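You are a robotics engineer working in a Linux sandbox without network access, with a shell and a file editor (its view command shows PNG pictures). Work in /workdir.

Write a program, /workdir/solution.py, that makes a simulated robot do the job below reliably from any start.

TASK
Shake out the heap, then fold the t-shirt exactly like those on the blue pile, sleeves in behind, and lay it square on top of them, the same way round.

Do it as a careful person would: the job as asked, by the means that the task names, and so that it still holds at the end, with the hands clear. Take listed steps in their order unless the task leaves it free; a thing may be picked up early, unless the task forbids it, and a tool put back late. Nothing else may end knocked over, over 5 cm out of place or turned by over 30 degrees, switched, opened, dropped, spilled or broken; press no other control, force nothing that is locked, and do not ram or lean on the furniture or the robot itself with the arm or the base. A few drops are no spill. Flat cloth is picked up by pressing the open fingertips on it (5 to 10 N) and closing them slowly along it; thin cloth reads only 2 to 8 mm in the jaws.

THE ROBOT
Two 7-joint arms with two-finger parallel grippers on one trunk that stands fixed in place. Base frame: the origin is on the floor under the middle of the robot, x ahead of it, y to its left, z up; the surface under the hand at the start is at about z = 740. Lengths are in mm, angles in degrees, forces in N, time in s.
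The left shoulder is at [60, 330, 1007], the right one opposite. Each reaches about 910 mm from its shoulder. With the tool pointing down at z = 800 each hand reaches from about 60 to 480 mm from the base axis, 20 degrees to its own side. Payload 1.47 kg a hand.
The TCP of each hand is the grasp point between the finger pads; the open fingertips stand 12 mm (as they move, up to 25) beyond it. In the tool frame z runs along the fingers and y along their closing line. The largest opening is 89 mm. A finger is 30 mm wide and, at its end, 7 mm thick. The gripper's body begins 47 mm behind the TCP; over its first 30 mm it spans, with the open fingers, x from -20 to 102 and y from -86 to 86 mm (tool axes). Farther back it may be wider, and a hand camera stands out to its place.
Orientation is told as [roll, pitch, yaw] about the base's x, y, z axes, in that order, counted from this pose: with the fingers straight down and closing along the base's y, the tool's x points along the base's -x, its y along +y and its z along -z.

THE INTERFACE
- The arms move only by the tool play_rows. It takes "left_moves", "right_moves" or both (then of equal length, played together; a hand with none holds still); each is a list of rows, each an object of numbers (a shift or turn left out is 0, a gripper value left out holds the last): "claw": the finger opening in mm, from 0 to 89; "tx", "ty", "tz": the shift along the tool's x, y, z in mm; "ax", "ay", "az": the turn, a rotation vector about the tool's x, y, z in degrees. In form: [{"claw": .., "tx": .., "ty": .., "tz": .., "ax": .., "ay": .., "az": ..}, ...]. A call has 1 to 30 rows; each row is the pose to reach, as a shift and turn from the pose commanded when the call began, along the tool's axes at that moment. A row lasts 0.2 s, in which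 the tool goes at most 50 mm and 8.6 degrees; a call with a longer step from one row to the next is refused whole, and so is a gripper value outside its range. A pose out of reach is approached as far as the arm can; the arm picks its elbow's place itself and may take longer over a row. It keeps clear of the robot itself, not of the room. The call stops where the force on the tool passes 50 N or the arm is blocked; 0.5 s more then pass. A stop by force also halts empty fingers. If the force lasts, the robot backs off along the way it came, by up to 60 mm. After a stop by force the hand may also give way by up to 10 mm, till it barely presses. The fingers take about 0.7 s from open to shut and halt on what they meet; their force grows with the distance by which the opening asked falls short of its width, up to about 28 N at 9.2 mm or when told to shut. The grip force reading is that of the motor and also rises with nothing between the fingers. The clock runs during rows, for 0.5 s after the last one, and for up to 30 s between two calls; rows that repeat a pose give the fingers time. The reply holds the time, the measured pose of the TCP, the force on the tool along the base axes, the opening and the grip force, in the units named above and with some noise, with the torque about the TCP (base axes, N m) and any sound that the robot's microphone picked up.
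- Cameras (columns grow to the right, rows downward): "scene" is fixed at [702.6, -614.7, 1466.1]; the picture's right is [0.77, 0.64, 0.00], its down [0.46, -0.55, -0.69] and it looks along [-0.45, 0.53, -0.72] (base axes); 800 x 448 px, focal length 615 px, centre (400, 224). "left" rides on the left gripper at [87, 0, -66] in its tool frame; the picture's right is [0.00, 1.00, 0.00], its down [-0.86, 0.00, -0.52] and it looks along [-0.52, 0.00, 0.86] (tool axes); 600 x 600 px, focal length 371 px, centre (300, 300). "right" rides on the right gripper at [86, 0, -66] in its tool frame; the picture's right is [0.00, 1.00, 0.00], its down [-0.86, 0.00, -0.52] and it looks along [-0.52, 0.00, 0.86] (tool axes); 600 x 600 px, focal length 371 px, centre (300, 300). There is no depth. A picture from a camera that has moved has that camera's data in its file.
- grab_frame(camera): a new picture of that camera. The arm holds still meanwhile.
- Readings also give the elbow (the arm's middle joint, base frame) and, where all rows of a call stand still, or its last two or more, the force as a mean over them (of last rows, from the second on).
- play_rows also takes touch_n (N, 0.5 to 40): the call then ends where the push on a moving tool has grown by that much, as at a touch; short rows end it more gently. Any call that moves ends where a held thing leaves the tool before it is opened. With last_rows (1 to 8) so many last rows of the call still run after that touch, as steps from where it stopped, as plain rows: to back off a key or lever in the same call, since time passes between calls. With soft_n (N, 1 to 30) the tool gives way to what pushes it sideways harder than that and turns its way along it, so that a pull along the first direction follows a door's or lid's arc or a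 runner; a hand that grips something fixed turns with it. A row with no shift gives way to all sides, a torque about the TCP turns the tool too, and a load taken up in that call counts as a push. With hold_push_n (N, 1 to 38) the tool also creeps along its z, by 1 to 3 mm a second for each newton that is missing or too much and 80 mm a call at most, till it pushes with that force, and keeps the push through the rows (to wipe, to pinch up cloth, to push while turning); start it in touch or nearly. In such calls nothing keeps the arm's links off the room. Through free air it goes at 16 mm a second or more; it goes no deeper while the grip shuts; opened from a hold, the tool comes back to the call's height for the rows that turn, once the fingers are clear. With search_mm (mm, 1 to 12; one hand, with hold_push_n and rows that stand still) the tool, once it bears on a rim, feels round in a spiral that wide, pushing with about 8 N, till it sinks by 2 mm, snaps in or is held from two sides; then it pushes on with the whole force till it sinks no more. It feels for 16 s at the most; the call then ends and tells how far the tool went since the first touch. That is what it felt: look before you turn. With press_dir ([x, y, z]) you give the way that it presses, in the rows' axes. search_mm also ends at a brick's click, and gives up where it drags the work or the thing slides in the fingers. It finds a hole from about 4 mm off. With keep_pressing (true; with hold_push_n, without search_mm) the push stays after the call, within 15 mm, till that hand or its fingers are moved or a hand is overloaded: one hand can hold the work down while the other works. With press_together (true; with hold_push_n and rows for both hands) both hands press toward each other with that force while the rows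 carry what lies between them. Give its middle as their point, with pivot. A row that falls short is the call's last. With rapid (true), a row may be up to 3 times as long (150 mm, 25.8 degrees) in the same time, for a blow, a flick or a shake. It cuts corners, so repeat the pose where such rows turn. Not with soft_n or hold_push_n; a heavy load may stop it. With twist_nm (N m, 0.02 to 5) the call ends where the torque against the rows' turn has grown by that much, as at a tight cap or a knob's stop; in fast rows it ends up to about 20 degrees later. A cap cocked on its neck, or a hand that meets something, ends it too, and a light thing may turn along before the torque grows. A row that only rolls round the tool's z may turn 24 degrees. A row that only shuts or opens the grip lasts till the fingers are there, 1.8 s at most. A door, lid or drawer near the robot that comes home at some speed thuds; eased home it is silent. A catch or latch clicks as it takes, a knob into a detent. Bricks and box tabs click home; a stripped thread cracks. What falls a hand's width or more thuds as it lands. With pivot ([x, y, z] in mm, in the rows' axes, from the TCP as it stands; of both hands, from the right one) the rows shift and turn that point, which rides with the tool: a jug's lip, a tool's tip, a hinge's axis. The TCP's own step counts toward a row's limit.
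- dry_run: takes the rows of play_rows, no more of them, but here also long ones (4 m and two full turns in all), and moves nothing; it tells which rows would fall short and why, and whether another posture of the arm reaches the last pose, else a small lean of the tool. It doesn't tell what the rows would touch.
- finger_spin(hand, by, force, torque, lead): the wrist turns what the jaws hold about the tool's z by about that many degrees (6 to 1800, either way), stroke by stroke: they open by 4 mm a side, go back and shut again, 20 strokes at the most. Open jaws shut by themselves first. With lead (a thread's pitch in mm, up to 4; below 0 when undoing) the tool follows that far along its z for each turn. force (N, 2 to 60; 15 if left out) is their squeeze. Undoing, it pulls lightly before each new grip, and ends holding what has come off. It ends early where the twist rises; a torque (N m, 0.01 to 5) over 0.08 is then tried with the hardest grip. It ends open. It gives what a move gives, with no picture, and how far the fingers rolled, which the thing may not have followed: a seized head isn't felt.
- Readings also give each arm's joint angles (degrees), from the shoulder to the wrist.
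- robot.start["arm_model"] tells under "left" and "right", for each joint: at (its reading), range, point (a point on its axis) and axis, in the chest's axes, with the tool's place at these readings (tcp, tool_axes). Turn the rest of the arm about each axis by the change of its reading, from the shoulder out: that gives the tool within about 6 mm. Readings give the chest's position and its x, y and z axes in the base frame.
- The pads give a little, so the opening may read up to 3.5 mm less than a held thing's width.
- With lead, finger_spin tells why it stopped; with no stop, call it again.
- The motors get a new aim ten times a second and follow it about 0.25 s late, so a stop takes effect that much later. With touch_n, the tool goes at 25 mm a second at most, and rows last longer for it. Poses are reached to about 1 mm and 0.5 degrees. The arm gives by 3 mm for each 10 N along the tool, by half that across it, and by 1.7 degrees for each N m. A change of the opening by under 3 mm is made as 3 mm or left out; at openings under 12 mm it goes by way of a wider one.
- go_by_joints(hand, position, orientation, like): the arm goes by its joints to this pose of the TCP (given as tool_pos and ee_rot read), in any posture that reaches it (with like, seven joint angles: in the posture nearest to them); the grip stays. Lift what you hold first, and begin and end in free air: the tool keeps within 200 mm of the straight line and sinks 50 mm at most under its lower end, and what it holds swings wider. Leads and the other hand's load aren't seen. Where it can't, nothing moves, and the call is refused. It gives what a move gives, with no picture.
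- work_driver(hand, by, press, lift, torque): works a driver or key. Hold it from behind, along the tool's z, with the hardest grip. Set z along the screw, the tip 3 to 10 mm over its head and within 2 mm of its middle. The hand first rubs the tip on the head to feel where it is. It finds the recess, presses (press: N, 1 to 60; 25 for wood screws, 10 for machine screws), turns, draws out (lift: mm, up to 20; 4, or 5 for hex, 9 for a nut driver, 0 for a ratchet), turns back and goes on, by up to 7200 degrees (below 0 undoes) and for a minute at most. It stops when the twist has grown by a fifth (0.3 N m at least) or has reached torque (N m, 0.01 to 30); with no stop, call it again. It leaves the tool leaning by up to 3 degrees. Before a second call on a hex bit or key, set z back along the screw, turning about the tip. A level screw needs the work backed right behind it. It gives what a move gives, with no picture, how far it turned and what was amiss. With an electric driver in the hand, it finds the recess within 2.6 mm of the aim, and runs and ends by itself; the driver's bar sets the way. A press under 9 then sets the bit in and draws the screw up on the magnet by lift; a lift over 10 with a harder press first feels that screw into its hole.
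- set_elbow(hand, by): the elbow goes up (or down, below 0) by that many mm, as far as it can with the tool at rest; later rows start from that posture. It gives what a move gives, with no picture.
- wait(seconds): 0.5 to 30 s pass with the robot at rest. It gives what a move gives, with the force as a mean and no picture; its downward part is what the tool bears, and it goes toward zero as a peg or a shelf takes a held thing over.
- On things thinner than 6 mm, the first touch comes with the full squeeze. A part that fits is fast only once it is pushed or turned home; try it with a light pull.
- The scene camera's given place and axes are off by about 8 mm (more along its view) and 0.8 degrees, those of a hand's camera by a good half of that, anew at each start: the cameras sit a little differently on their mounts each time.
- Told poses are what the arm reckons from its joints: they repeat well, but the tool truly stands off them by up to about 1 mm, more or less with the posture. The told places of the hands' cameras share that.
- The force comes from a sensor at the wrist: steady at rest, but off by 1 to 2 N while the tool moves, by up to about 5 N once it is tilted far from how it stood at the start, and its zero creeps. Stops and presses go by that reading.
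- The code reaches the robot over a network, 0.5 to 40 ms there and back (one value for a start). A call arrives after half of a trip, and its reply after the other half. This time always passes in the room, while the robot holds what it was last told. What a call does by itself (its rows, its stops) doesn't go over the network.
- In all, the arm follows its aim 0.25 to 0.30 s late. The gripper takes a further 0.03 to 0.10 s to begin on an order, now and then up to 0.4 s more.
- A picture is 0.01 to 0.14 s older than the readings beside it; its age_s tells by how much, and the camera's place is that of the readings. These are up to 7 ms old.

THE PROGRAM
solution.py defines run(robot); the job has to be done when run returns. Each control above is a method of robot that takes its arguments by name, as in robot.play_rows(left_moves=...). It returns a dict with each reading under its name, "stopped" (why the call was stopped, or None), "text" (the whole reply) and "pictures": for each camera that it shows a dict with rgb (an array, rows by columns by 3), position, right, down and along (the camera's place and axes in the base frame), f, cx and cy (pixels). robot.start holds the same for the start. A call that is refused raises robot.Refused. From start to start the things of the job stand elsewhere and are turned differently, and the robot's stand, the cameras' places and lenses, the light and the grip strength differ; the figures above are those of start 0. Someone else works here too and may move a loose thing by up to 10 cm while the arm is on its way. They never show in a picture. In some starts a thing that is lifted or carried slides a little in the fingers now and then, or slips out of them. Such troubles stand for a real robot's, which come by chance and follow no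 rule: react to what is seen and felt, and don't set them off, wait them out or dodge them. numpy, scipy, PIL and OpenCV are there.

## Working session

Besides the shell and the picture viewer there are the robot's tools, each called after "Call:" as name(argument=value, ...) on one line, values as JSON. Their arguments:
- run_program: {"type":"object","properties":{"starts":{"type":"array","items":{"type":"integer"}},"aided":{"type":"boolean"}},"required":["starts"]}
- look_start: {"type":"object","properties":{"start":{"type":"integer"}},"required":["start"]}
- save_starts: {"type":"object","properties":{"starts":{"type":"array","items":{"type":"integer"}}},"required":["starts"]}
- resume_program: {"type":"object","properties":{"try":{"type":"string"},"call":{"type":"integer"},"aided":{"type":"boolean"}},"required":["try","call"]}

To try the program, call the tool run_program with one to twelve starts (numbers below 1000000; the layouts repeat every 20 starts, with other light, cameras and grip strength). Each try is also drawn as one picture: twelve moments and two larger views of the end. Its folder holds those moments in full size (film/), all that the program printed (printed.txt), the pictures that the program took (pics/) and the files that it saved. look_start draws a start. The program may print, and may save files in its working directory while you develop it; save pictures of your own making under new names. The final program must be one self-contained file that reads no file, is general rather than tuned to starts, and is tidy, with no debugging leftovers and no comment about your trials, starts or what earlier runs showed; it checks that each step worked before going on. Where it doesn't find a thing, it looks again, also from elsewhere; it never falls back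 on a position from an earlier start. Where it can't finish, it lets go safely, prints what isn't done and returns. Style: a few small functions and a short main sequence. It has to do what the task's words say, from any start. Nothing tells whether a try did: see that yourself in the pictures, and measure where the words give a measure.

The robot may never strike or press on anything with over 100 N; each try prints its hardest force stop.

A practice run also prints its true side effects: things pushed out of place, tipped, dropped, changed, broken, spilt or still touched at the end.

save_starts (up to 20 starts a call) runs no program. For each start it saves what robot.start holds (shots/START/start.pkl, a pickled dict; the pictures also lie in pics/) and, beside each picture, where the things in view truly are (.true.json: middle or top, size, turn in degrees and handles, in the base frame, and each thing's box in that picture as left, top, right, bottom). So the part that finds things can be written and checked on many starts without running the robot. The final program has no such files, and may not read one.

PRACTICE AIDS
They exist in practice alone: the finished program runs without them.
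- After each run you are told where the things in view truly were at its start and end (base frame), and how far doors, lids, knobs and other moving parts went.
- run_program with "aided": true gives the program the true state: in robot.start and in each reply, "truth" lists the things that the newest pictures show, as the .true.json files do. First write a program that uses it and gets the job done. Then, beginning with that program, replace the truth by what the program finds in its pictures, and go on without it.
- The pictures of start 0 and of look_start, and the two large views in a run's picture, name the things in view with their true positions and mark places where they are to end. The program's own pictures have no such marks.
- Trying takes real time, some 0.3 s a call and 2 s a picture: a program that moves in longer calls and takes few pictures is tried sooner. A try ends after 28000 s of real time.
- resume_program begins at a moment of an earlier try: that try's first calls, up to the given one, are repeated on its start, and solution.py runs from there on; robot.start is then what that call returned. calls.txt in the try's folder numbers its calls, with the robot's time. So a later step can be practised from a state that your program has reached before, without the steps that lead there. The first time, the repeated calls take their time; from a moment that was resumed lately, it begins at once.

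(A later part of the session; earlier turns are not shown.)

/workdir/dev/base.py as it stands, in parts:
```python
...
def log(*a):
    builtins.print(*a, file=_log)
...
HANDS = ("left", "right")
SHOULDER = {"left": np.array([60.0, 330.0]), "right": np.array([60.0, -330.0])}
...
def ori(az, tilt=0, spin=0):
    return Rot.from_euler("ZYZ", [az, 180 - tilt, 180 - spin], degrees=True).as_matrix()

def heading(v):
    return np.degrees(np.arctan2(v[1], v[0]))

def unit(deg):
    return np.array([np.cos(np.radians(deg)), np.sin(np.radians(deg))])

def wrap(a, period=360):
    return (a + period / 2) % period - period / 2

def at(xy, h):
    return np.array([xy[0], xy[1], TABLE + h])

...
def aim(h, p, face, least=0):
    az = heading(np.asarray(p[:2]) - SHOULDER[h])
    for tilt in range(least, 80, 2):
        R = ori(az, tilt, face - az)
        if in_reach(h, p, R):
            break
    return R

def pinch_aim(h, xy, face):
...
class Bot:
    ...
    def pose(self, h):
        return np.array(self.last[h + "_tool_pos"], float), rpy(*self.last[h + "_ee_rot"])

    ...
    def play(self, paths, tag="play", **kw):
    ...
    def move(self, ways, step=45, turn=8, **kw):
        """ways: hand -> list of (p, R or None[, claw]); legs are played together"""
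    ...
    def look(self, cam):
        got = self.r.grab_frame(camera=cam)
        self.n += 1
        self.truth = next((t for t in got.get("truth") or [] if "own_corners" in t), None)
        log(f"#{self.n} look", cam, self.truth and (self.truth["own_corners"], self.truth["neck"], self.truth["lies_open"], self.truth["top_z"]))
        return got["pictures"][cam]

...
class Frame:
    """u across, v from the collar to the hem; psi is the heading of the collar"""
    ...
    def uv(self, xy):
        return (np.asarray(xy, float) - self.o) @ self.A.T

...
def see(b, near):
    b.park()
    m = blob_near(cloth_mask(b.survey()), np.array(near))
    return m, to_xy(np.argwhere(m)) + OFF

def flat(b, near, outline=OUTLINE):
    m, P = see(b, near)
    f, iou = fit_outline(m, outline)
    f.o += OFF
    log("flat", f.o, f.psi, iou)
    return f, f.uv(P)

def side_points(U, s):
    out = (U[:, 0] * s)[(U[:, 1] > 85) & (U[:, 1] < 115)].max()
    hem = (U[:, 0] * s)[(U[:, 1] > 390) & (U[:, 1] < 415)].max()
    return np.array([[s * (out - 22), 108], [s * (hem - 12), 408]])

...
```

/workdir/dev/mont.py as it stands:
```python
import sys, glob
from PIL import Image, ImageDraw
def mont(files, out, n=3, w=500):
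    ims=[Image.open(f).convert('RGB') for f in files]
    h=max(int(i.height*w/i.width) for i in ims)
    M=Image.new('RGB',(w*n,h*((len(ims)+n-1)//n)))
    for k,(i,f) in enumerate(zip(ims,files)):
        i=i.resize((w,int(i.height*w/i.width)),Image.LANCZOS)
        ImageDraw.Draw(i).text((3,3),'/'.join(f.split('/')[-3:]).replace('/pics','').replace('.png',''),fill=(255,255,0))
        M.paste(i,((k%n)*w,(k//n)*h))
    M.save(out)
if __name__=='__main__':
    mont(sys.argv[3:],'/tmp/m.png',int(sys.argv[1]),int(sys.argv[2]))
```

View /tmp/m.png

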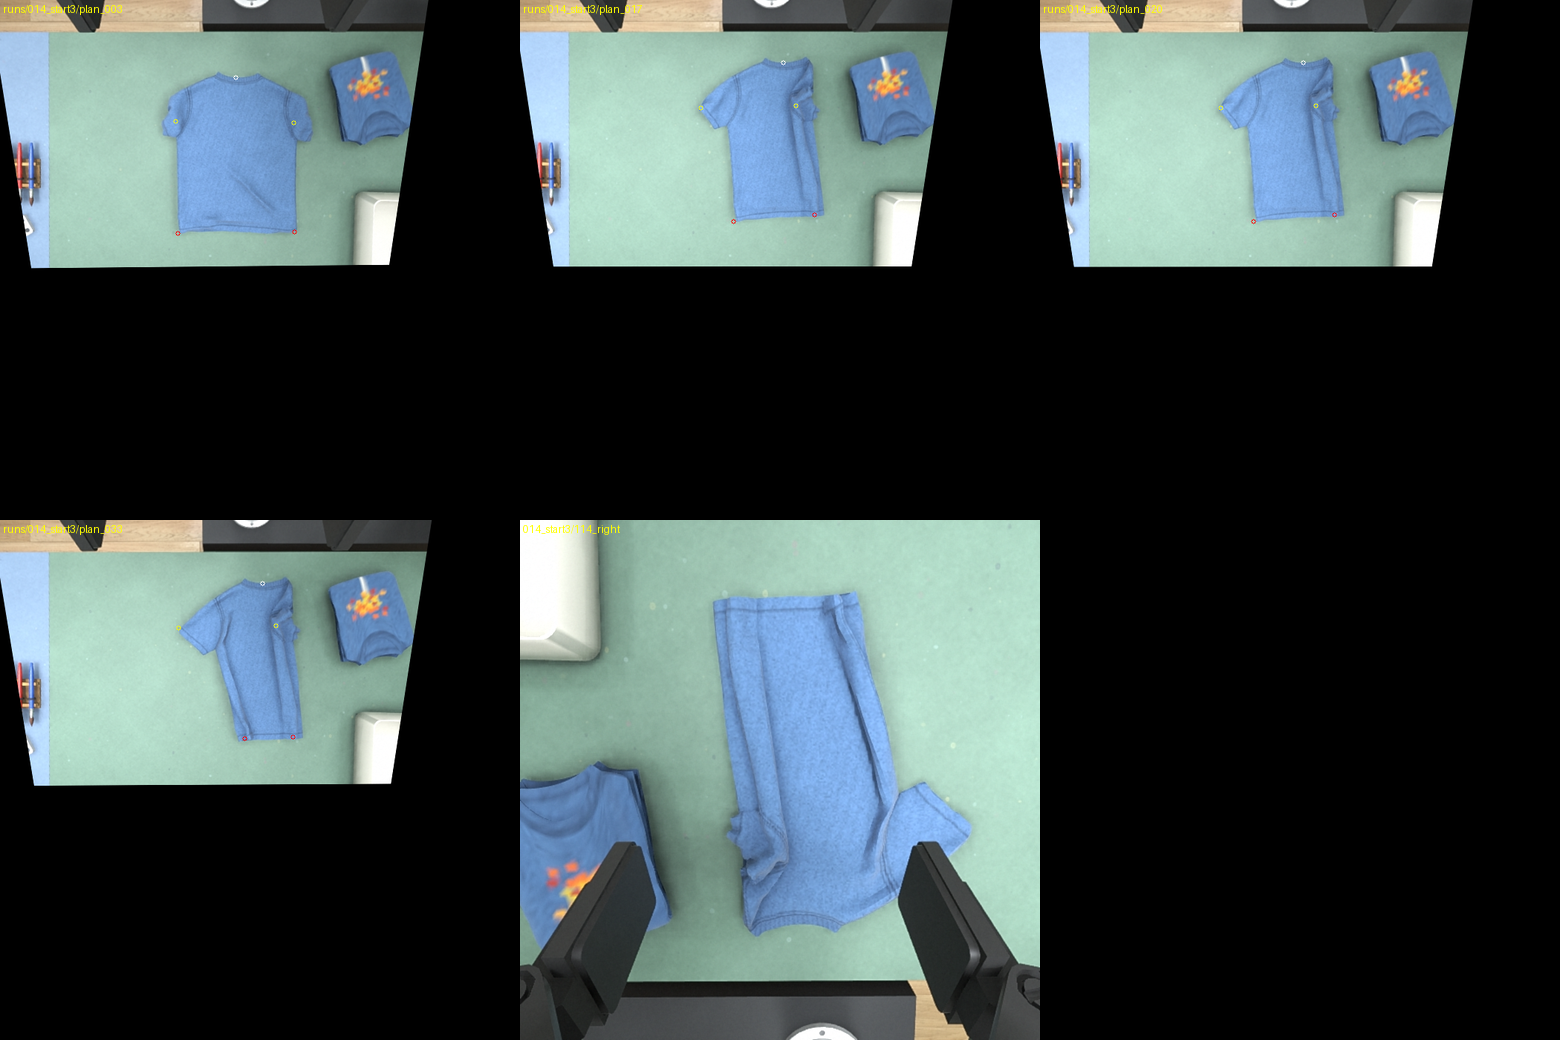

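```bash
cd /workdir; cat > dev/x3.py <<'E'

def press(b, hands, claw, n=7, pre=3):
    paths = {h: [(*b.pose(h), None)] * pre for h in hands}
    b.play(paths, "press", hold_push_n=n)
    if claw is not None:
        b.play({h: [(*b.pose(h), claw)] for h in hands}, "shut", hold_push_n=n)

def tcp(xy, h, R):
    """TCP that puts the fingertips h over xy"""
    return at(xy, h) - 25 * R[:, 2]

def pinch2(b, goals, width, top=10):
    for h in ("right", "left"):
        xy, R = goals[h]
        b.move({h: [(tcp(xy, 70, R), R, width)]})
    b.move({h: [(tcp(xy, top + 14 * np.hypot(*R[:2, 2]), R), R)] for h, (xy, R) in goals.items()})
    press(b, HANDS, 0)

def close_look(b, xy):
    b.move({"left": [([380, 300, 1100], ori(-20, 10), 89)], "right": [([xy[0] - 20, xy[1], 1060], ori(0, 25), 89)]})
    b.look("right")

def ends(psi, lean=0):
    """both hands closing along the heading psi"""
    T = Rot.from_rotvec(np.radians(-lean) * np.r_[unit(psi + 90), 0]).as_matrix()
    return {"left": T @ ori(psi - 90, 25), "right": T @ ori(psi - 90, -10)}

def run(robot):
    b = Bot(robot)
    f, U = flat(b, (500, -380))
    sl = 1 if f.xy([100, 0])[1] > f.xy([-100, 0])[1] else -1
    def fold(f, U, s, line=94, shift=None):
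        Q = side_points(U, s)
        Q[0, 0] = s * min(abs(Q[0, 0]), 195)
        P = f.xy(Q)
        log("fold", Q, P)
        RL = aim("left", at(P[0], 60), heading(P[0] - SHOULDER["left"]), 30)
        RR = pinch_aim("right", P[1], f.psi - 180)
        pinch2(b, {"left": (P[0], RL), "right": (P[1], RR)}, 32)
        ways = {}
        for h, (u, v), R in zip(HANDS, Q, (RL, RR)):
            r = abs(u) - line
            ways[h] = [(tcp(f.xy([s * (line + r * np.cos(t) + 8 * t / np.pi), v]), 4 + 16 * t / np.pi + 0.7 * r * np.sin(t), R), R) for t in np.linspace(0, np.pi, 7)[1:]]
        b.move(ways, step=25)
        b.move({h: [(b.pose(h)[0] - [0, 0, 25], None)] for h in HANDS[1:]}, touch_n=2)
        if shift is not None:
            b.move({h: [(b.pose(h)[0] + [*shift, 0], None)] for h in HANDS}, step=15)
        b.play({h: [(*b.pose(h), 30)] for h in HANDS}, "unpinch")
        b.move({h: [(b.pose(h)[0] + [0, 0, 80], None)] for h in HANDS})
        b.move({"left": [([380, 0, 950], ori(-45, 20), 89)]})
    fold(f, U, sl, shift=(-70, 125))
    H1 = [(0, 12), (54, 0), (88, 15), (88, 428), (-160, 428), (-160, 172), (-192, 182), (-235, 105), (-136, 45), (-54, 0)]
    g, U = flat(b, (500, -300), np.array(H1, float) * [sl, 1])
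    fold(g, U, -sl)
    m, P = see(b, (500, -300))
    close_look(b, (480, -270))
    U = g.uv(P)
    hem = U[np.abs(U[:, 0]) < 70, 1].max()
    row = U[(U[:, 1] > hem - 40) & (U[:, 1] < hem - 15), 0] * sl
    Q = np.array([[sl * (row.max() - 22), hem - 12], [sl * (row.min() + 22), hem - 12]])
    R = ends(g.psi - 180)
    pinch2(b, {h: (g.xy(q), R[h]) for h, q in zip(HANDS, Q)}, 44, 14)
    r = (hem - 12 - 50) / 2
    b.move({h: [(tcp(g.xy([q[0], 50 + r + r * np.cos(t)]), 4 + 30 * t / np.pi + 0.7 * r * np.sin(t), R[h]), R[h]) for t in np.linspace(0, np.pi, 9)[1:]] for h, q in zip(HANDS, Q)}, step=25)
    b.look("scene")
    b.play({h: [(*b.pose(h), 30)] for h in HANDS}, "unpinch")
    b.move({h: [(b.pose(h)[0] + [0, 0, 80], None)] for h in HANDS})
    m, P = see(b, (350, -300))
    close_look(b, (380, -270))
E
cat dev/base.py dev/x3.py > solution.py
```

```text
(no output)
```

Call:
resume_program(try="007_start3", call=52, aided=true)

```text
start 3: the program ran to its end; ended at 220 s after 46 calls; force stops 0; side effects: none; picture: runs/015_start3/film.png
truly, at the start (base frame, mm): blue painting t-shirt middle [518.0, -291.0, 772.0], its own corners (two of the hem, then the upper outer ends) [[439.0, -295.0, 741.0], [511.0, -286.0, 741.0], [568.0, -389.0, 741.0], [463.0, -214.0, 741.0]], the middle of its top edge [602.0, -313.0, 745.0], 20% lying open; folded painting t-shirt middle [371.0, -23.0, 771.0], turned -75.0 degrees; folded painting t-shirt middle [381.0, -10.0, 750.0], turned -78.0 degrees
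truly, at the end (base frame, mm): blue painting t-shirt middle [363.0, -254.0, 756.0], its own corners (two of the hem, then the upper outer ends) [[242.0, -229.0, 742.0], [261.0, -292.0, 746.0], [341.0, -289.0, 748.0], [385.0, -219.0, 749.0]], the middle of its top edge [261.0, -246.0, 742.0], 24% lying open; folded painting t-shirt middle [371.0, -23.0, 771.0], turned -75.0 degrees; folded painting t-shirt middle [381.0, -10.0, 750.0], turned -78.0 degrees
```

```bash
cd /workdir; cut -c1-200 runs/015_start3/log.txt | grep -v "w88"; python3 dev/mont.py 3 520 $(ls runs/015_start3/pics/*.png | tail -6)
```

```text
#3 look right ([[725.0, -208.0, 742.0], [729.0, -522.0, 751.0], [427.0, -528.0, 741.0], [431.0, -210.0, 741.0]], [309.0, -366.0, 742.0], 0.92, 773.0)
flat [ 299.82906689 -364.85433757] 179.49772283995816 0.9506214029527067
fold [[169.86539076 108.        ]
 [148.49658058 408.        ]] [[ 409.31400427 -195.94223182]
 [ 709.11515197 -219.9401043 ]]
#4 [4s sim 142.2] move stop=None | r [709.1, -219.5, 835.9] F[0.6, 0.0, 0.9] w31.6 g0.0 j7 14.2
#5 [6s sim 145.3] move stop=None | l [405.1, -186.4, 832.8] F[0.0, 0.1, 0.1] w32.4 g0.1 j7 24.5
#6 [9s sim 146.4] move stop=None | l [402.0, -185.1, 779.6] F[0.2, 0.1, 0.2] w32.4 g0.1 j7 29.4 | r [708.9, -219.1, 775.1] F[0.3, 0.0, -0.1] w31.6 g0.1 j7 14.3
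#7 [13s sim 147.5] press stop=None | l [404.9, -188.6, 772.6] F[0.0, 0.4, 0.7] w32.4 g0.1 j7 29.5 | r [709.2, -219.2, 767.5] F[0.5, 0.3, 2.7] w31.6 g0.8 j7 14.4
#8 [23s sim 149.2] shut stop=None | l [406.4, -191.7, 771.2] F[-0.7, 1.0, 5.9] w3.6 g28.0 j7 29.1 | r [709.9, -219.5, 767.2] F[0.1, -0.6, 6.3] w3.2 g28.0 j7 14.4
#9 [35s sim 152.0] move stop=None | l [400.8, -329.0, 777.7] F[0.1, 1.0, 2.0] w3.6 g28.0 j7 28.4 | r [706.7, -321.1, 779.7] F[0.3, 0.3, 0.4] w3.2 g28.0 j7 5.2
#10 [43s sim 153.2] move stop=stopped in row 1 (right hand): the force on the tool changed by as muc | r [707.6, -320.1, 772.0] F[0.0, 0.2, 2.1] w3.2 g27.9 j7 5.3
#11 [62s sim 156.6] move stop=None | l [330.2, -204.1, 777.4] F[0.9, 0.2, 1.7] w3.6 g28.0 j7 41.9 | r [636.8, -196.1, 771.7] F[0.9, 0.5, 1.9] w3.2 g28.2 j7 18.3
#12 [68s sim 157.5] unpinch stop=None | l [330.1, -204.0, 776.8] F[1.1, 0.4, 1.7] w29.2 g0.0 j7 41.9 | r [636.7, -196.2, 771.6] F[0.6, -0.1, 0.3] w30.4 g0.0 j7 18.3
#13 [73s sim 158.4] move stop=None | l [328.4, -203.4, 855.8] F[-0.4, 0.0, 0.2] w29.6 g0.1 j7 32.9 | r [635.6, -196.8, 851.0] F[0.3, 0.1, -0.3] w30.4 g0.1 j7 17.3
#17 look right ([[649.0, -171.0, 753.0], [668.0, -391.0, 751.0], [345.0, -493.0, 744.0], [362.0, -222.0, 749.0]], [241.0, -255.0, 742.0], 0.71, 774.0)
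flat [ 232.16180347 -268.08693949] 183.71072329243566 0.94540313225058
fold [[-195.          108.        ]
 [-139.78512072  408.        ]] [[ 352.55560336 -455.68846654]
 [ 648.35320445 -381.17362184]]
#18 [82s sim 168.3] move stop=None | r [647.2, -383.2, 835.5] F[0.6, 0.4, 0.2] w32.0 g0.1 j7 -9.6
#19 [84s sim 171.6] move stop=None | l [345.2, -439.1, 827.8] F[0.5, 0.6, 1.1] w32.0 g0.1 j7 13.5
#20 [89s sim 173.3] move stop=None | l [346.8, -440.6, 777.4] F[-0.1, 0.6, 0.3] w32.0 g0.0 j7 14.4 | r [648.7, -381.1, 773.7] F[0.6, 0.3, 0.4] w32.0 g0.0 j7 -9.5
#21 [94s sim 174.5] press stop=None | l [348.9, -446.3, 771.3] F[0.2, 0.4, 0.2] w32.0 g0.0 j7 13.6 | r [648.7, -381.1, 767.1] F[-0.1, 0.2, 3.7] w32.0 g0.2 j7 -9.6
#22 [121s sim 180.0] shut stop=None | l [352.6, -454.6, 769.5] F[-0.2, 2.4, 7.7] w3.6 g5.5 j7 12.3 | r [649.7, -380.6, 766.9] F[-1.6, 0.1, 8.2] w2.8 g27.5 j7 -9.9
#23 [133s sim 183.1] move stop=None | l [334.6, -246.8, 777.0] F[0.8, -0.2, 4.3] w3.6 g5.1 j7 16.7 | r [641.4, -297.8, 780.7] F[0.3, 0.2, 0.6] w2.8 g27.6 j7 -1.2
#24 [140s sim 184.4] move stop=stopped in row 1 (right hand): the force on the tool changed by as muc | r [641.7, -297.7, 773.6] F[-0.1, 0.1, 2.1] w2.8 g28.0 j7 -1.2
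#25 [145s sim 185.5] unpinch stop=None | l [334.0, -246.7, 777.3] F[-0.8, -0.4, 2.2] w29.6 g0.1 j7 16.6 | r [641.6, -297.6, 773.6] F[0.6, 0.3, 0.4] w30.0 g0.0 j7 -1.2
#26 [149s sim 186.8] move stop=None | l [335.2, -246.6, 857.1] F[-0.2, 0.3, 0.2] w29.6 g0.1 j7 16.8 | r [642.0, -298.4, 853.0] F[0.6, 0.3, 0.1] w30.0 g0.0 j7 -1.1
#30 look right ([[655.0, -191.0, 752.0], [661.0, -270.0, 761.0], [329.0, -293.0, 749.0], [371.0, -223.0, 749.0]], [247.0, -254.0, 742.0], 0.43, 775.0)
#32 look right ([[655.0, -191.0, 752.0], [661.0, -270.0, 761.0], [329.0, -293.0, 749.0], [371.0, -223.0, 749.0]], [247.0, -254.0, 742.0], 0.43, 775.0)
#33 [158s sim 198.5] move stop=None | r [666.9, -313.5, 834.9] F[0.5, 1.0, 1.1] w44.0 g0.2 j7 81.7
#34 [160s sim 202.0] move stop=None | l [658.6, -184.1, 835.3] F[0.9, -0.1, 1.6] w44.4 g0.0 j7 -53.4
#35 [164s sim 203.7] move stop=None | l [657.1, -183.3, 779.9] F[0.1, 0.2, 0.6] w44.4 g0.1 j7 -54.9 | r [665.6, -313.5, 781.3] F[0.3, 0.5, 0.5] w44.0 g0.0 j7 81.2
#36 [169s sim 204.9] press stop=None | l [657.4, -187.4, 771.8] F[-0.1, 0.5, 0.8] w44.4 g0.3 j7 -54.8 | r [665.5, -312.1, 772.9] F[0.5, 0.2, 0.4] w44.0 g0.0 j7 81.2
#37 [178s sim 206.6] shut stop=None | l [657.8, -188.3, 772.2] F[-0.8, 1.5, 5.8] w3.6 g28.2 j7 -54.7 | r [666.0, -312.0, 771.4] F[-0.8, -0.2, 6.2] w2.4 g27.9 j7 81.1
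#38 [210s sim 211.8] move stop=None | l [278.3, -208.7, 793.5] F[0.1, 0.0, 0.8] w3.6 g27.9 j7 -23.7 | r [286.2, -336.2, 794.5] F[0.7, 0.6, 0.2] w2.4 g27.9 j7 61.9
#39 look scene ([[278.0, -212.0, 774.0], [268.0, -299.0, 761.0], [341.0, -289.0, 748.0], [384.0, -219.0, 749.0]], [261.0, -247.0, 742.0], 0.22, 787.0)
#40 [217s sim 212.7] unpinch stop=None | l [278.3, -208.7, 793.4] F[-0.1, 0.4, 0.6] w29.6 g0.0 j7 -23.7 | r [286.1, -336.1, 794.2] F[0.4, 0.2, 0.6] w30.4 g0.0 j7 61.9
#41 [221s sim 213.6] move stop=None | l [279.0, -208.4, 872.9] F[0.2, 1.0, 0.5] w29.6 g0.1 j7 -24.9 | r [285.7, -336.4, 874.1] F[-0.1, 0.1, 0.5] w30.4 g0.1 j7 66.7
#44 look right ([[242.0, -229.0, 742.0], [261.0, -292.0, 746.0], [341.0, -289.0, 748.0], [385.0, -219.0, 749.0]], [261.0, -246.0, 742.0], 0.24, 788.0)
#46 look right ([[242.0, -229.0, 742.0], [261.0, -292.0, 746.0], [341.0, -289.0, 748.0], [385.0, -219.0, 749.0]], [261.0, -246.0, 742.0], 0.24, 788.0)
```

View /tmp/m.png

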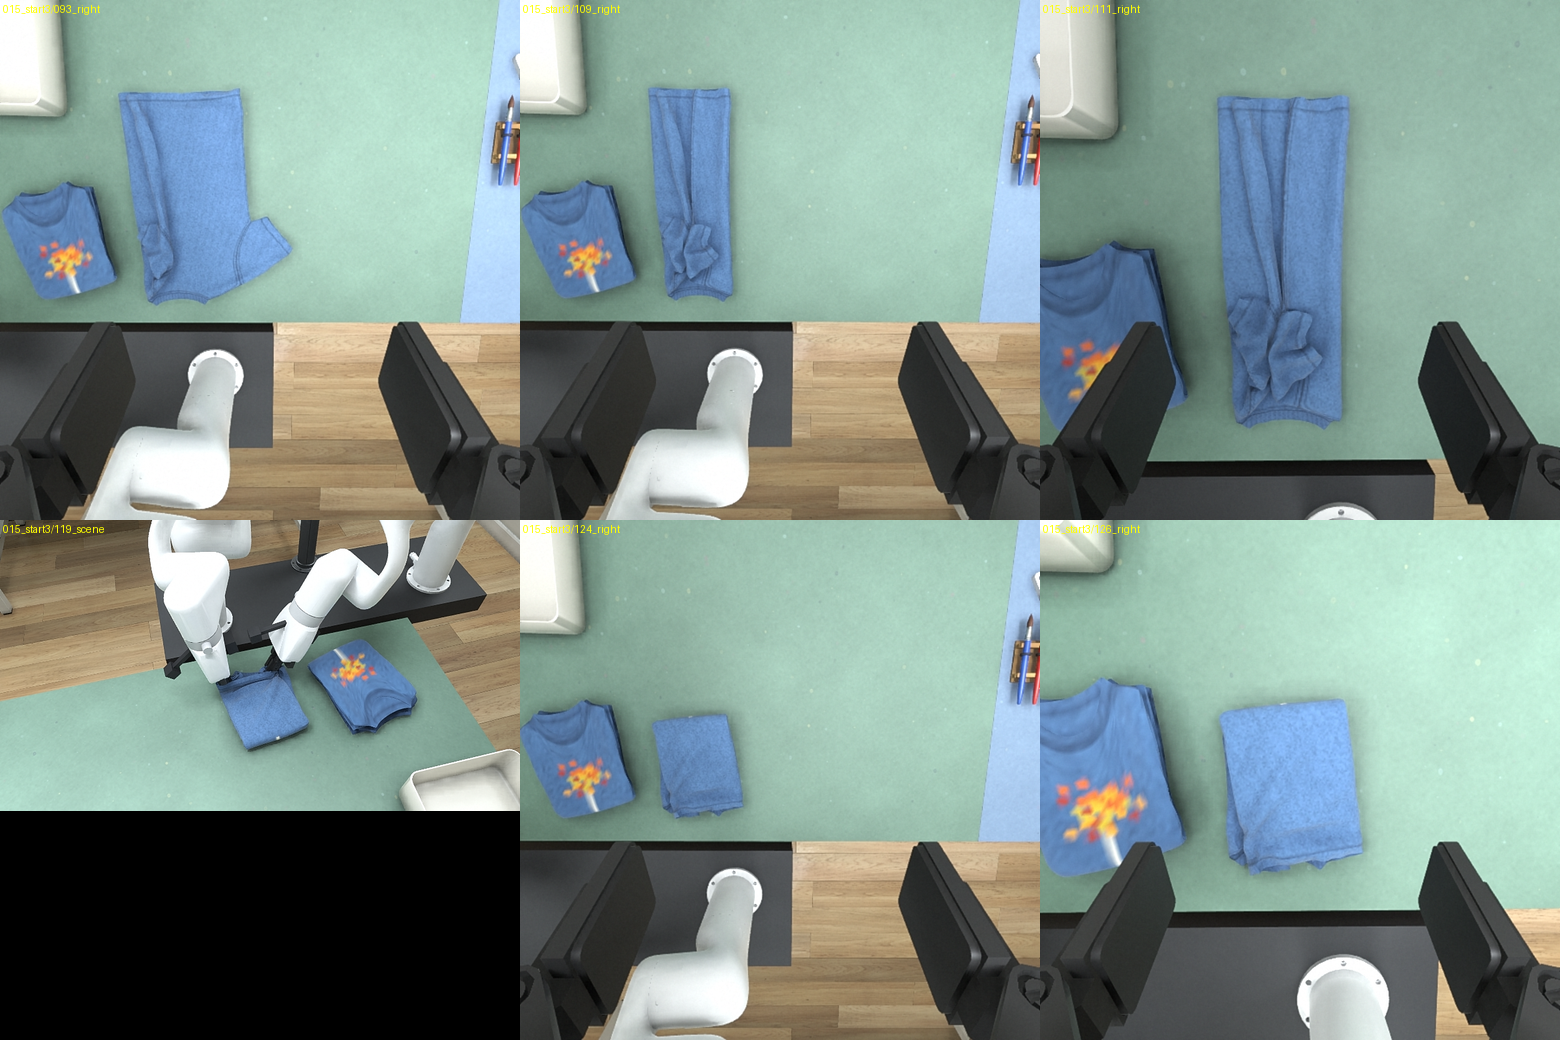

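```bash
cd /workdir; sed -n '1,/^def run/p' dev/x3.py | head -n -1 > dev/lib2.py; cat > dev/x4.py <<'E'
def run(robot):
    b = Bot(robot)
    m, P = see(b, (350, -300))
    (c, wh, a) = cv2.minAreaRect(P.astype("f4"))
    psi = wrap(a, 90)
    g = Frame(c, psi)
    U = g.uv(P)
    log(c, wh, a, U.min(0), U.max(0))
    far = U[:, 1].min()
    row = U[(U[:, 1] > far + 15) & (U[:, 1] < far + 40), 0]
    Q = np.array([[row.min() + 20, far + 10], [row.max() - 20, far + 10]])
    half = (Q[1, 0] - Q[0, 0]) / 2
    R = ends(psi)
    pinch2(b, {h: (g.xy(q), R[h]) for h, q in zip(HANDS, Q)}, 50, 24)
    b.look("left"); b.look("right")
    L = 205
    def path(fr, steps):
        ways = {h: [] for h in HANDS}
        for v, hh, lean in steps:
            R = ends(fr.psi, lean)
            for h, s in zip(HANDS, (-1, 1)):
                ways[h].append((tcp(fr.xy([s * half, v]), hh, R[h]), R[h]))
        b.move(ways, step=25)
    path(g, [(far + 10 + L - L * np.cos(t), 5 + L * np.sin(t), 0) for t in np.radians([30, 60, 85])] + [(far + L, L + 100, 0)])
    b.look("scene")
    p = Frame((371, -23), 15)
    path(p, [(-115, L + 100, 0)])
    b.look("scene")
    path(p, [(-115, L + 42, 0)] + [(-100 + L * np.cos(t), 50 + L * np.sin(t), 25 * np.cos(t)) for t in np.radians([75, 60, 45, 30, 15, 0])])
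    b.look("scene")
    b.play({h: [(*b.pose(h), 30)] for h in HANDS}, "unpinch")
    b.move({h: [(b.pose(h)[0] + [*(-30 * unit(15)), 80], None)] for h in HANDS})
    close_look(b, (380, -50))
    b.look("scene")
E
cat dev/base.py dev/lib2.py dev/x4.py > solution.py
```

```text
(no output)
```

Call:
resume_program(try="015_start3", call=96, aided=true)

```text
start 3: the program ran to its end; ended at 254 s after 21 calls; force stops 0; side effects: none; picture: runs/016_start3/film.png
truly, at the start (base frame, mm): blue painting t-shirt middle [518.0, -291.0, 772.0], its own corners (two of the hem, then the upper outer ends) [[439.0, -295.0, 741.0], [511.0, -286.0, 741.0], [568.0, -389.0, 741.0], [463.0, -214.0, 741.0]], the middle of its top edge [602.0, -313.0, 745.0], 20% lying open; folded painting t-shirt middle [371.0, -23.0, 771.0], turned -75.0 degrees; folded painting t-shirt middle [381.0, -10.0, 750.0], turned -78.0 degrees
truly, at the end (base frame, mm): blue painting t-shirt middle [321.0, -37.0, 799.0], its own corners (two of the hem, then the upper outer ends) [[391.0, 37.0, 783.0], [389.0, -63.0, 786.0], [370.0, -70.0, 798.0], [319.0, 10.0, 812.0]], the middle of its top edge [446.0, -4.0, 783.0], 25% lying open; folded painting t-shirt middle [371.0, -23.0, 771.0], turned -75.0 degrees; folded painting t-shirt middle [381.0, -10.0, 750.0], turned -78.0 degrees
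```

```bash
cd /workdir; cut -c1-200 runs/016_start3/log.txt | grep -v "w88"; python3 dev/mont.py 3 520 $(ls runs/016_start3/pics/*.png | tail -7)
```

```text
#3 look right ([[242.0, -229.0, 742.0], [261.0, -292.0, 746.0], [341.0, -289.0, 748.0], [385.0, -219.0, 749.0]], [261.0, -246.0, 742.0], 0.24, 788.0)
(354.1705627441406, -257.2176208496094) (214.29000854492188, 175.7883758544922) 4.39870548248291 [ -87.89415976 -107.14503238] [ 87.89421566 107.14498561]
#4 [5s sim 222.2] move stop=None | r [455.8, -311.2, 834.6] F[0.2, 0.5, 0.8] w50.0 g0.0 j7 73.2
#5 [7s sim 225.3] move stop=None | l [445.8, -174.0, 832.3] F[-0.1, 0.6, 0.5] w50.0 g0.0 j7 -46.3
#6 [9s sim 226.2] move stop=None | l [445.4, -174.0, 792.6] F[0.1, 0.4, 0.2] w50.0 g0.0 j7 -47.0 | r [455.7, -310.3, 791.0] F[0.3, 0.3, 0.5] w50.0 g0.0 j7 69.8
#7 [15s sim 227.3] press stop=None | l [445.5, -178.0, 785.0] F[-0.1, 0.4, 0.9] w50.0 g0.1 j7 -46.8 | r [455.3, -308.1, 782.9] F[0.2, 0.3, 0.6] w50.0 g0.1 j7 69.6
#8 [44s sim 231.6] shut stop=None | l [447.2, -187.0, 769.4] F[-0.2, 1.9, 5.4] w2.0 g27.8 j7 -46.7 | r [456.9, -308.2, 778.8] F[-0.8, -0.9, 6.7] w6.4 g27.5 j7 69.3
#9 look left ([[254.0, -228.0, 745.0], [277.0, -297.0, 753.0], [347.0, -293.0, 749.0], [390.0, -221.0, 749.0]], [265.0, -248.0, 742.0], 0.23, 785.0)
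#10 look right ([[254.0, -228.0, 745.0], [277.0, -297.0, 753.0], [347.0, -293.0, 749.0], [390.0, -221.0, 749.0]], [265.0, -248.0, 742.0], 0.23, 785.0)
#11 [69s sim 235.8] move stop=None | l [251.0, -194.8, 1064.5] F[0.2, 0.2, 0.3] w2.0 g27.8 j7 -24.8 | r [261.5, -328.4, 1066.6] F[0.2, 0.4, 0.1] w6.0 g28.5 j7 75.3
#12 look scene ([[205.0, -212.0, 833.0], [240.0, -303.0, 857.0], [257.0, -310.0, 905.0], [256.0, -219.0, 950.0]], [267.0, -257.0, 827.0], 0.1, 1057.0)
#13 [90s sim 240.2] move stop=None | l [462.1, 74.4, 1067.3] F[-0.1, 0.1, -0.2] w2.0 g27.9 j7 -60.3 | r [499.2, -56.4, 1070.1] F[0.2, 0.6, 0.2] w6.0 g28.1 j7 103.3
#14 look scene ([[430.0, 47.0, 833.0], [484.0, -32.0, 860.0], [499.0, -36.0, 907.0], [475.0, 52.0, 952.0]], [502.0, 18.0, 830.0], 0.1, 1061.0)
#15 [137s sim 247.0] move stop=None | l [242.2, 14.8, 812.2] F[-0.1, 0.8, 3.2] w2.0 g27.9 j7 80.2 | r [278.3, -115.3, 817.0] F[-0.4, -2.2, 12.7] w6.0 g27.9 j7 140.0
#16 look scene ([[390.0, 36.0, 783.0], [389.0, -63.0, 786.0], [369.0, -70.0, 798.0], [318.0, 10.0, 811.0]], [446.0, -4.0, 783.0], 0.24, 833.0)
#17 [152s sim 248.8] unpinch stop=None | l [241.4, 16.1, 811.3] F[-0.1, 0.4, 0.7] w29.6 g0.0 j7 80.9 | r [278.4, -114.6, 818.7] F[-0.2, 0.1, 0.9] w30.0 g0.1 j7 139.8
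#18 [160s sim 250.7] move stop=None | l [213.7, 8.0, 890.6] F[-0.1, 0.5, 0.2] w30.0 g0.0 j7 34.7 | r [250.0, -122.6, 893.4] F[0.5, 0.4, 0.3] w30.0 g0.0 j7 149.5
#20 look right ([[391.0, 37.0, 783.0], [389.0, -63.0, 786.0], [370.0, -70.0, 798.0], [319.0, 10.0, 812.0]], [446.0, -4.0, 783.0], 0.25, 836.0)
#21 look scene ([[391.0, 37.0, 783.0], [389.0, -63.0, 786.0], [370.0, -70.0, 798.0], [319.0, 10.0, 812.0]], [446.0, -4.0, 783.0], 0.25, 836.0)
```

View /tmp/m.png

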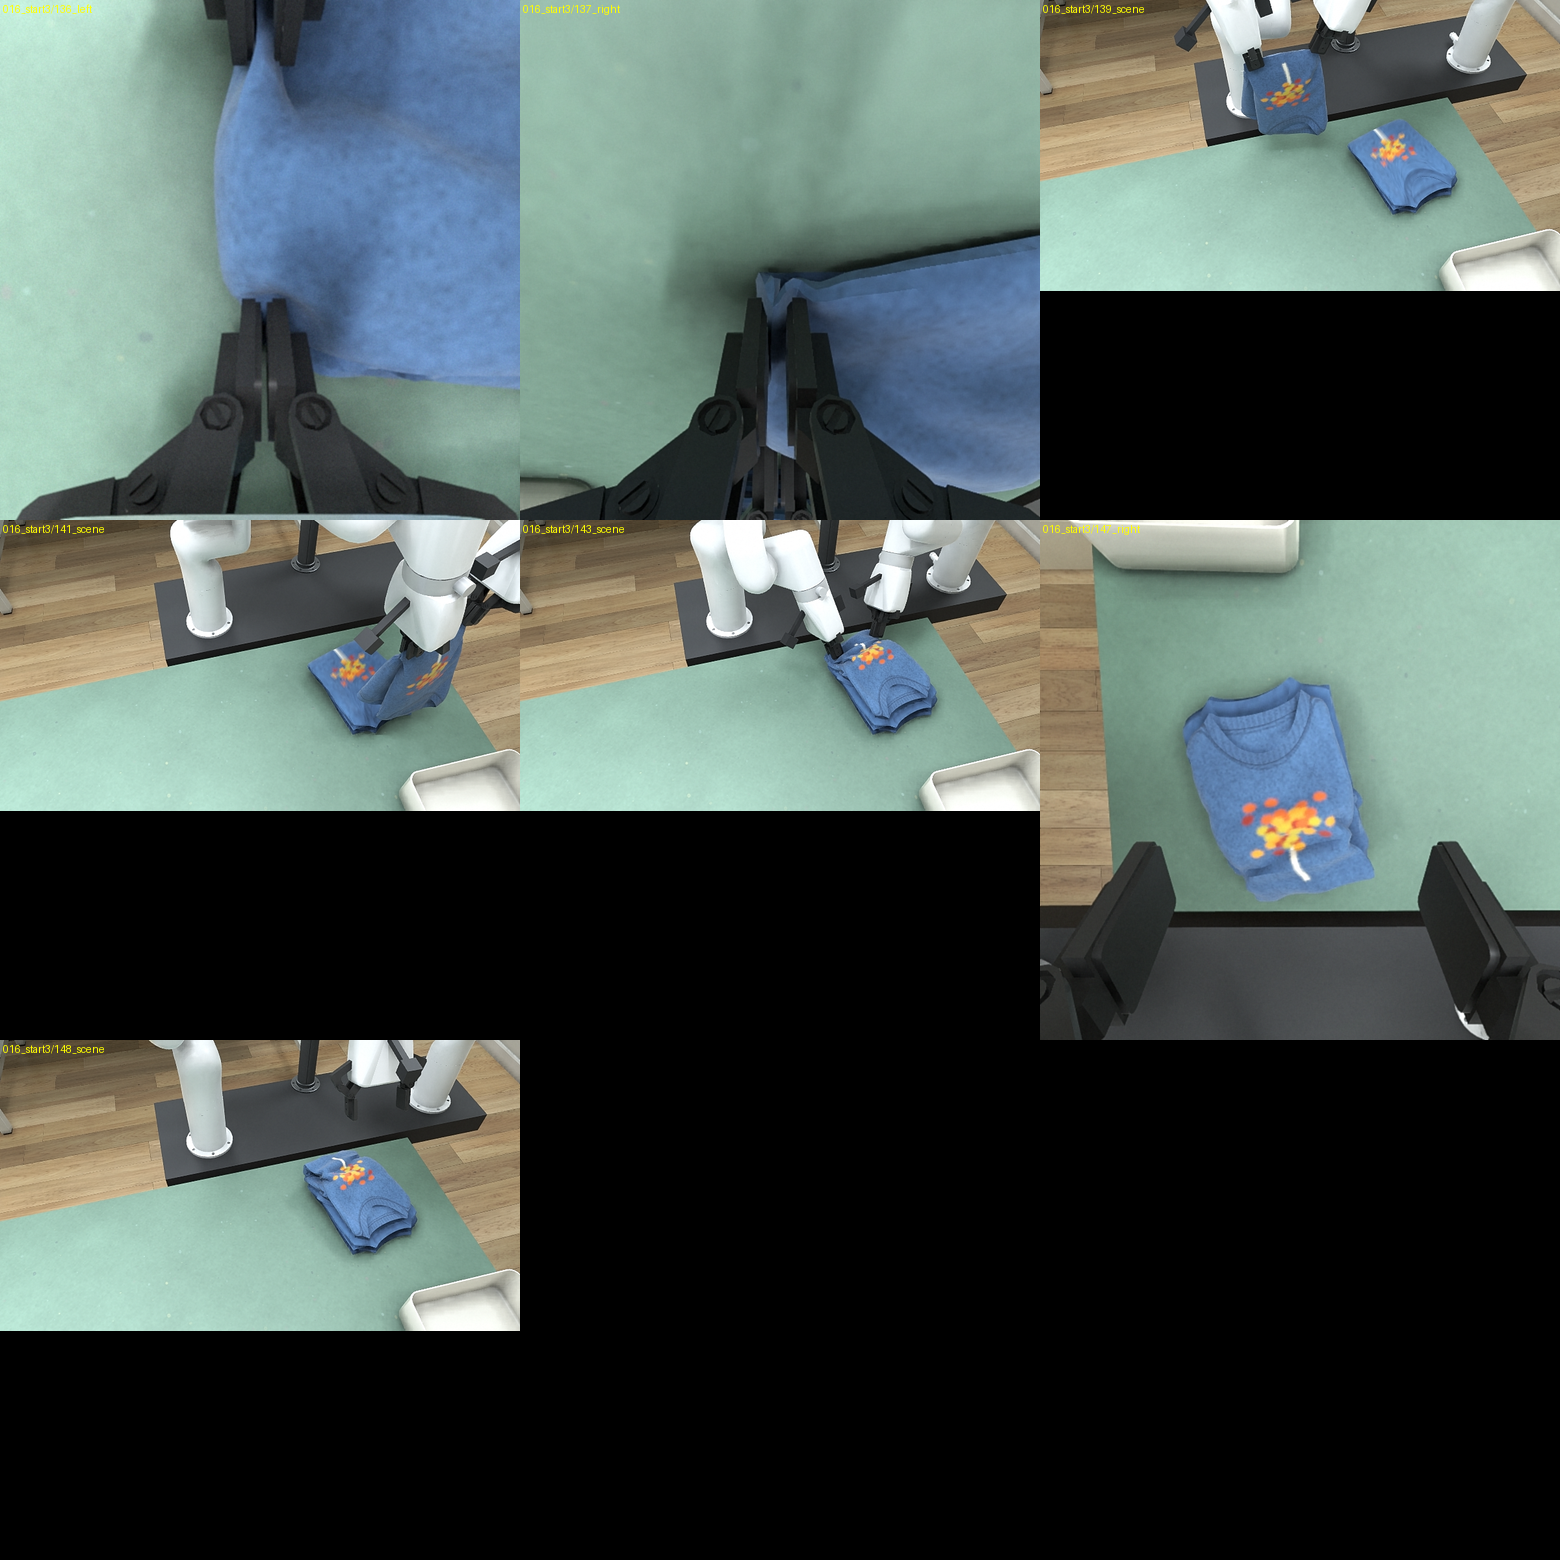

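```bash
cd /workdir; cat > dev/core.py <<'E'
import time, builtins
_log = open("log.txt", "w", buffering=1)
def log(*a):
    builtins.print(*[np.round(v, 2).tolist() if isinstance(v, (np.ndarray, float)) else v for v in a], file=_log)
import numpy as np
import cv2
from scipy import ndimage as ndi
from scipy.optimize import least_squares, minimize
from scipy.spatial.transform import Rotation as Rot

HANDS = ("left", "right")
SHOULDER = {"left": np.array([60.0, 330.0]), "right": np.array([60.0, -330.0])}
DOWN = np.diag([-1.0, 1.0, -1.0])
TABLE = 740.0
TIP = 25.0
ORIGIN, GRID, MM = np.array([170.0, -950.0]), (360, 650), 2.0


class Mishap(Exception):
    pass


def heading(v):
    return np.degrees(np.arctan2(v[1], v[0]))

def unit(deg):
    return np.array([np.cos(np.radians(deg)), np.sin(np.radians(deg))])

def wrap(a, period=360):
    return (a + period / 2) % period - period / 2

def ori(az, tilt=0, spin=0):
    return Rot.from_euler("ZYZ", [az, 180 - tilt, 180 - spin], degrees=True).as_matrix()

def tips(xy, h, R):
    return np.array([xy[0], xy[1], TABLE + h]) - TIP * R[:, 2], R

def in_reach(hand, p, R, limit=622):
    c = p - 247 * R[:, 2] - [*SHOULDER[hand], 1007]
    a = c @ R[:, 2]
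    return np.hypot(a, np.linalg.norm(c - a * R[:, 2]) - 76) < limit

def aim(hand, xy, h, face, least=0):
    az = heading(xy - SHOULDER[hand])
    for tilt in range(least, 66, 2):
        pose = tips(xy, h, ori(az, tilt, face - az))
        if in_reach(hand, *pose):
            return pose
    raise Mishap(f"out of reach {hand} {xy} {h}")

def pinch_aim(hand, xy, face, least=0):
    az = heading(xy - SHOULDER[hand])
    face = az + wrap(face - az)
    for k in np.linspace(0, 1, 6):
        for tilt in range(least, int(31 + 15 * k), 2):
            R = ori(face + k * (az - face), tilt)
            if in_reach(hand, *tips(xy, 0, R), 628):
                return R
    raise Mishap(f"out of reach {hand} {xy}")

def project(pic, P):
    d = P - pic["position"]
    z = np.maximum(d @ pic["along"], 1e-6)
    return pic["cx"] + pic["f"] * (d @ pic["right"]) / z, pic["cy"] + pic["f"] * (d @ pic["down"]) / z

def plan_view(pic, h=6.0):
    xy = np.moveaxis(np.indices(GRID), 0, 2) * MM + ORIGIN
    u, v = project(pic, np.dstack([xy, np.full(GRID, TABLE + h)]))
    return cv2.remap(pic["rgb"], (u - .5).astype("f4"), (v - .5).astype("f4"), cv2.INTER_LINEAR)

def points(mask):
    return np.argwhere(mask) * MM + ORIGIN

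def cells(xy):
    return (np.asarray(xy)[..., :2] - ORIGIN) / MM

def cloth_mask(img):
    r, g, b = cv2.GaussianBlur(img.astype("f4"), (0, 0), 0.7).transpose(2, 0, 1)
    s = r + g + b + 1
    return ndi.binary_opening(ndi.binary_fill_holes(((b - g) / s > 0.05) & (s > 40) | ((r - b) / s > 0.25)))

def blobs(mask, least=1500):
    lab, n = ndi.label(mask)
    return [lab == k for k in np.flatnonzero(np.bincount(lab.ravel()) > least) if k]


class Bot:
    def __init__(self, robot):
        self.robot = robot
        self.last = robot.start
        self.t0 = time.time()
        self.n = 0

    def pose(self, hand):
        turn = Rot.from_euler("xyz", self.last[hand + "_ee_rot"], degrees=True).as_matrix()
        return np.array(self.last[hand + "_tool_pos"], float), turn @ DOWN

    def tip(self, hand):
        p, R = self.pose(hand)
        return p + TIP * R[:, 2] - [0, 0, TABLE]

    def width(self, hand):
        return self.last[hand + "_gripper_width"]

    def note(self, what, hands=HANDS):
        l = self.last
        self.n += 1
        log(f"#{self.n} [{time.time()-self.t0:.0f}s {l['time_s']:.0f}] {what} {str(l['stopped'] or '')[:90]}", *[f"| {h[0]} {self.tip(h).round().astype(int).tolist()} F{l[h+'_wrist_force']} w{l[h+'_gripper_width']} g{l[h+'_grasp_force']:.0f} j{l[h+'_joint angles'][6]:.0f}" for h in hands])

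    def play(self, paths, claw=None, **how):
        for first in range(0, len(next(iter(paths.values()))), 30):
            moves = {}
            for hand, path in paths.items():
                p0, R0 = self.pose(hand)
                steps = [[*(p - p0) @ R0, *Rot.from_matrix(R0.T @ R).as_rotvec(degrees=True)] for p, R in path[first:first + 30]]
                grip = {} if claw is None else {"claw": claw}
                moves[hand + "_moves"] = [dict(zip(("tx", "ty", "tz", "ax", "ay", "az"), map(float, s)), **grip) for s in steps]
            self.last = self.robot.play_rows(**moves, **how)
            self.note(" ".join(how) + ("" if claw is None else f" claw{claw}"), list(paths))
            if self.last["stopped"]:
                if "touch_n" in how:
                    return
                raise Mishap(self.last["stopped"])

    def move(self, ways, step=45, **how):
        now = {hand: self.pose(hand) for hand in ways}
        paths = {hand: [] for hand in ways}
        for goals in zip(*ways.values()):
            goal = dict(zip(ways, goals))
            shift = {h: goal[h][0] - now[h][0] for h in ways}
            turn = {h: Rot.from_matrix(now[h][1].T @ goal[h][1]).as_rotvec() for h in ways}
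            n = int(max(max(np.linalg.norm(shift[h]) / step, np.linalg.norm(turn[h]) / np.radians(8)) for h in ways)) + 1
            for h in ways:
                paths[h] += [(now[h][0] + shift[h] * k / n, now[h][1] @ Rot.from_rotvec(turn[h] * k / n).as_matrix()) for k in range(1, n + 1)]
            now = goal
        self.play(paths, **how)
        if "touch_n" not in how and any(np.linalg.norm(self.pose(h)[0] - now[h][0]) > 15 for h in ways):
            log(self.last["text"][-600:])
            raise Mishap("a hand fell short")

    def shift(self, shifts, **how):
        self.move({h: [(self.pose(h)[0] + d, self.pose(h)[1])] for h, d in shifts.items()}, **how)

    def grip(self, hands, claw, **how):
        self.play({h: [self.pose(h)] for h in hands}, claw, **how)

    def look(self, cam="right"):
        got = self.robot.grab_frame(camera=cam)
        self.n += 1
        self.truth = next((t for t in got.get("truth") or [] if "own_corners" in t), None)
        log(f"#{self.n} look", cam, self.truth and (self.truth["own_corners"], self.truth["neck"], self.truth["lies_open"], self.truth["top_z"]))
        return got["pictures"][cam]

    def park(self):
        self.move({"left": [tips((380, 250), 340, ori(-15, 10))], "right": [tips((408, -400), 565, ori(0, 20))]}, claw=89)

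    def survey(self):
        self.park()
        self.pic = self.look()
        img = plan_view(self.pic)
        out = img.copy()
        if self.truth:
            for k, p in enumerate(self.truth["own_corners"] + [self.truth["neck"]]):
                i, j = cells(p).astype(int)
                cv2.circle(out, (int(j), int(i)), 4, [(255, 0, 0), (255, 0, 0), (255, 255, 0), (255, 255, 0), (255, 255, 255)][k], 1)
        cv2.imwrite(f"plan_{self.n:03d}.png", out[..., ::-1])
        return img

    def pinch(self, goals, width=50, above=40):
        for hand in reversed(goals):
            xy, R = goals[hand]
            self.move({hand: [tips(xy, above + 40, R)]}, claw=width) if in_reach(hand, *tips(xy, above + 40, R), 635) else self.move({hand: [tips(xy, above, R)]}, claw=width)
        self.move({hand: [tips(xy, above, R)] for hand, (xy, R) in goals.items()})
        for hand, (xy, R) in goals.items():
            self.move({hand: [tips(xy, -15, R)]}, touch_n=3)
            self.grip([hand], 0, hold_push_n=7, press_dir=(-R[2]).tolist())
        if any(self.last[h + "_grasp_force"] < 20 for h in goals):
            self.grip(goals, 0)
        if any(self.width(h) < 1 for h in goals):
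            raise Mishap("missed")

    def shake(self, hands, times=2, drop=120):
        paths = {}
        for h in hands:
            p, R = self.pose(h)
            paths[h] = ([(p - [0, 0, drop], R)] * 2 + [(p, R)] * 2) * times
        self.play(paths, rapid=True)

    def let_go(self, hands, claw=40):
        self.grip(hands, claw)
        self.shift({h: [0, 0, 40] - 50 * self.pose(h)[1][:, 2] for h in hands})

    def face(self, hand):
        R = self.pose(hand)[1]
        return heading(R[:, 1]) - 90

E
cat > dev/u1.py <<'E'
def tip_of(P, score):
    end = P[score.argmax()]
    d = np.linalg.norm(P - end, axis=1)
    return P[d < 32].mean(0), heading(end - P[d < 70].mean(0))

class Job:
    def __init__(self, robot):
        self.b = Bot(robot)
        self.pile_y = None

    def see(self):
        m = cloth_mask(self.b.survey())
        m[:10] = False
        found = [(points(k).mean(0), k) for k in blobs(m)]
        found = [(c, k) for c, k in found if c[1] > -720]
        found.sort(key=lambda t: t[0][1])
        if self.pile_y is None:
            self.pile = ndi.binary_dilation(found[-1][1], iterations=5)
            self.pile_y = points(found[-1][1])[:, 1].min() - 15
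            log("pile_y", self.pile_y, [c.round().tolist() for c, k in found])
        self.mask = max([q for c, k in found for q in blobs(k & ~self.pile)], key=np.sum)
        return points(self.mask)

    def string_out(self, xy, direction, above):
        b = self.b
        az = heading(xy - SHOULDER["right"])
        b.pinch({"right": (xy, pinch_aim("right", xy, az + wrap(direction - az, 180)))}, 50, above)
        y = min(self.pile_y - 70, -130)
        b.move({"right": [aim("right", xy, 250, b.face("right")), aim("right", np.array([450, y - 300]), 560, -30)]})
        b.shake(["right"])
        b.move({"right": [aim("right", np.array([450, y - dy]), h, -30) for dy, h in ((490, 540), (330, 340), (0, 30))]})
        b.let_go(["right"])
        return np.array([450, y])

    def span(self, x, y, h, half):
        return {hand: aim(hand, np.array([x, y + s * half]), h, -90) for hand, s in zip(HANDS, (1, -1))}

    def two(self, poses, **how):
        self.b.move({h: [p[h] for p in poses] for h in HANDS}, **how)

    def stretch_out(self, ends):
        b = self.b
        face = heading(ends[1] - ends[0])
        b.pinch({h: (xy, pinch_aim(h, xy, face)) for h, xy in zip(HANDS, ends)})
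        half = min(np.linalg.norm(ends[1] - ends[0]) / 2, 185)
        y = min(self.pile_y - 290, -340)
        b.move({h: [aim(h, xy + (np.mean(ends, 0) - xy) * .15, 130, face)] for h, xy in zip(HANDS, ends)})
        self.two([self.span(480, y, 440, half)])
        b.shake(HANDS, 1)
        b.shift({"left": [0, 280 - half, 0], "right": [0, half - 280, 0]}, touch_n=2.5)
        half = (b.tip("left") - b.tip("right"))[1] / 2
        log("SPAN", 2 * half)
        self.two([self.span(480, y, 440, half - 10)])
        b.shake(HANDS, 1)
        self.two([self.span(x, y, h, half) for x, h in ((640, 370), (520, 240), (300, 25))])
        b.let_go(HANDS)
        return np.array([[300, y + half], [300, y - half]])

def run(robot):
    j = Job(robot)
    b = j.b
    P = j.see()
    c = points(j.pile).mean(0)
    c = np.array([c[0] - 20, min(c[1], 80)])
    b.move({"left": [tips((300, 520), 340, ori(30, 10))]})
    for face, tilt, h, off in ((-40, 25, 300, (0, 0)), (40, 25, 300, (0, 0)), (120, 25, 300, (0, -50)), (40, 10, 450, (0, -100))):
        b.move({"right": [tips(c + off, h, ori(face, tilt))]})
        b.look()
    b.move({"right": [tips((408, -400), 565, ori(0, 20))]})
    held = P.mean(0)
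    for k in range(2):
        for t in range(3):
            try:
                P = j.see()
                held = j.string_out(*tip_of(P, np.linalg.norm(P - held, axis=1)), 60 if k == 0 else 40)
                break
            except Mishap as e:
                log("MISHAP", e)
                b.let_go(["right"])
    P = j.see()
    far = tip_of(P, np.linalg.norm(P - held, axis=1))[0]
    near = tip_of(P, np.linalg.norm(P - far, axis=1))[0]
    try:
        ends = j.stretch_out([near, far])
        P = j.see()
        apex = tip_of(P, P[:, 0])[0]
        k = int(np.linalg.norm(ends - apex, axis=1).argmax())
        end = tip_of(P, (P[:, 1] * (1, -1)[k]) - 0.3 * P[:, 0])[0]
        j.stretch_out([end, apex] if k == 0 else [apex, end])
    except Mishap as e:
        log("MISHAP", e)
        b.let_go(HANDS)
    j.see()
E
cat dev/core.py dev/u1.py > solution.py; python3 -c "import ast;ast.parse(open('solution.py').read())"; rm -f log.txt
cat > dev/plans.py <<'E'
import sys
from PIL import Image, ImageDraw
n=int(sys.argv[1]); sc=float(sys.argv[2]); fs=sys.argv[3:]
box=(70,0,480,310)
w,h=int((box[2]-box[0])*sc),int((box[3]-box[1])*sc)
M=Image.new('RGB',(w*n,h*((len(fs)+n-1)//n)))
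for k,f in enumerate(fs):
    i=Image.open(f).convert('RGB').crop(box).resize((w,h),Image.LANCZOS)
    ImageDraw.Draw(i).text((3,h-12),f.replace('runs/','').replace('.png','').replace('start','s').replace('plan_',''),fill=(255,255,0))
    M.paste(i,((k%n)*w,(k//n)*h))
M.save('/tmp/m.png')
E
```

```text
(no output)
```

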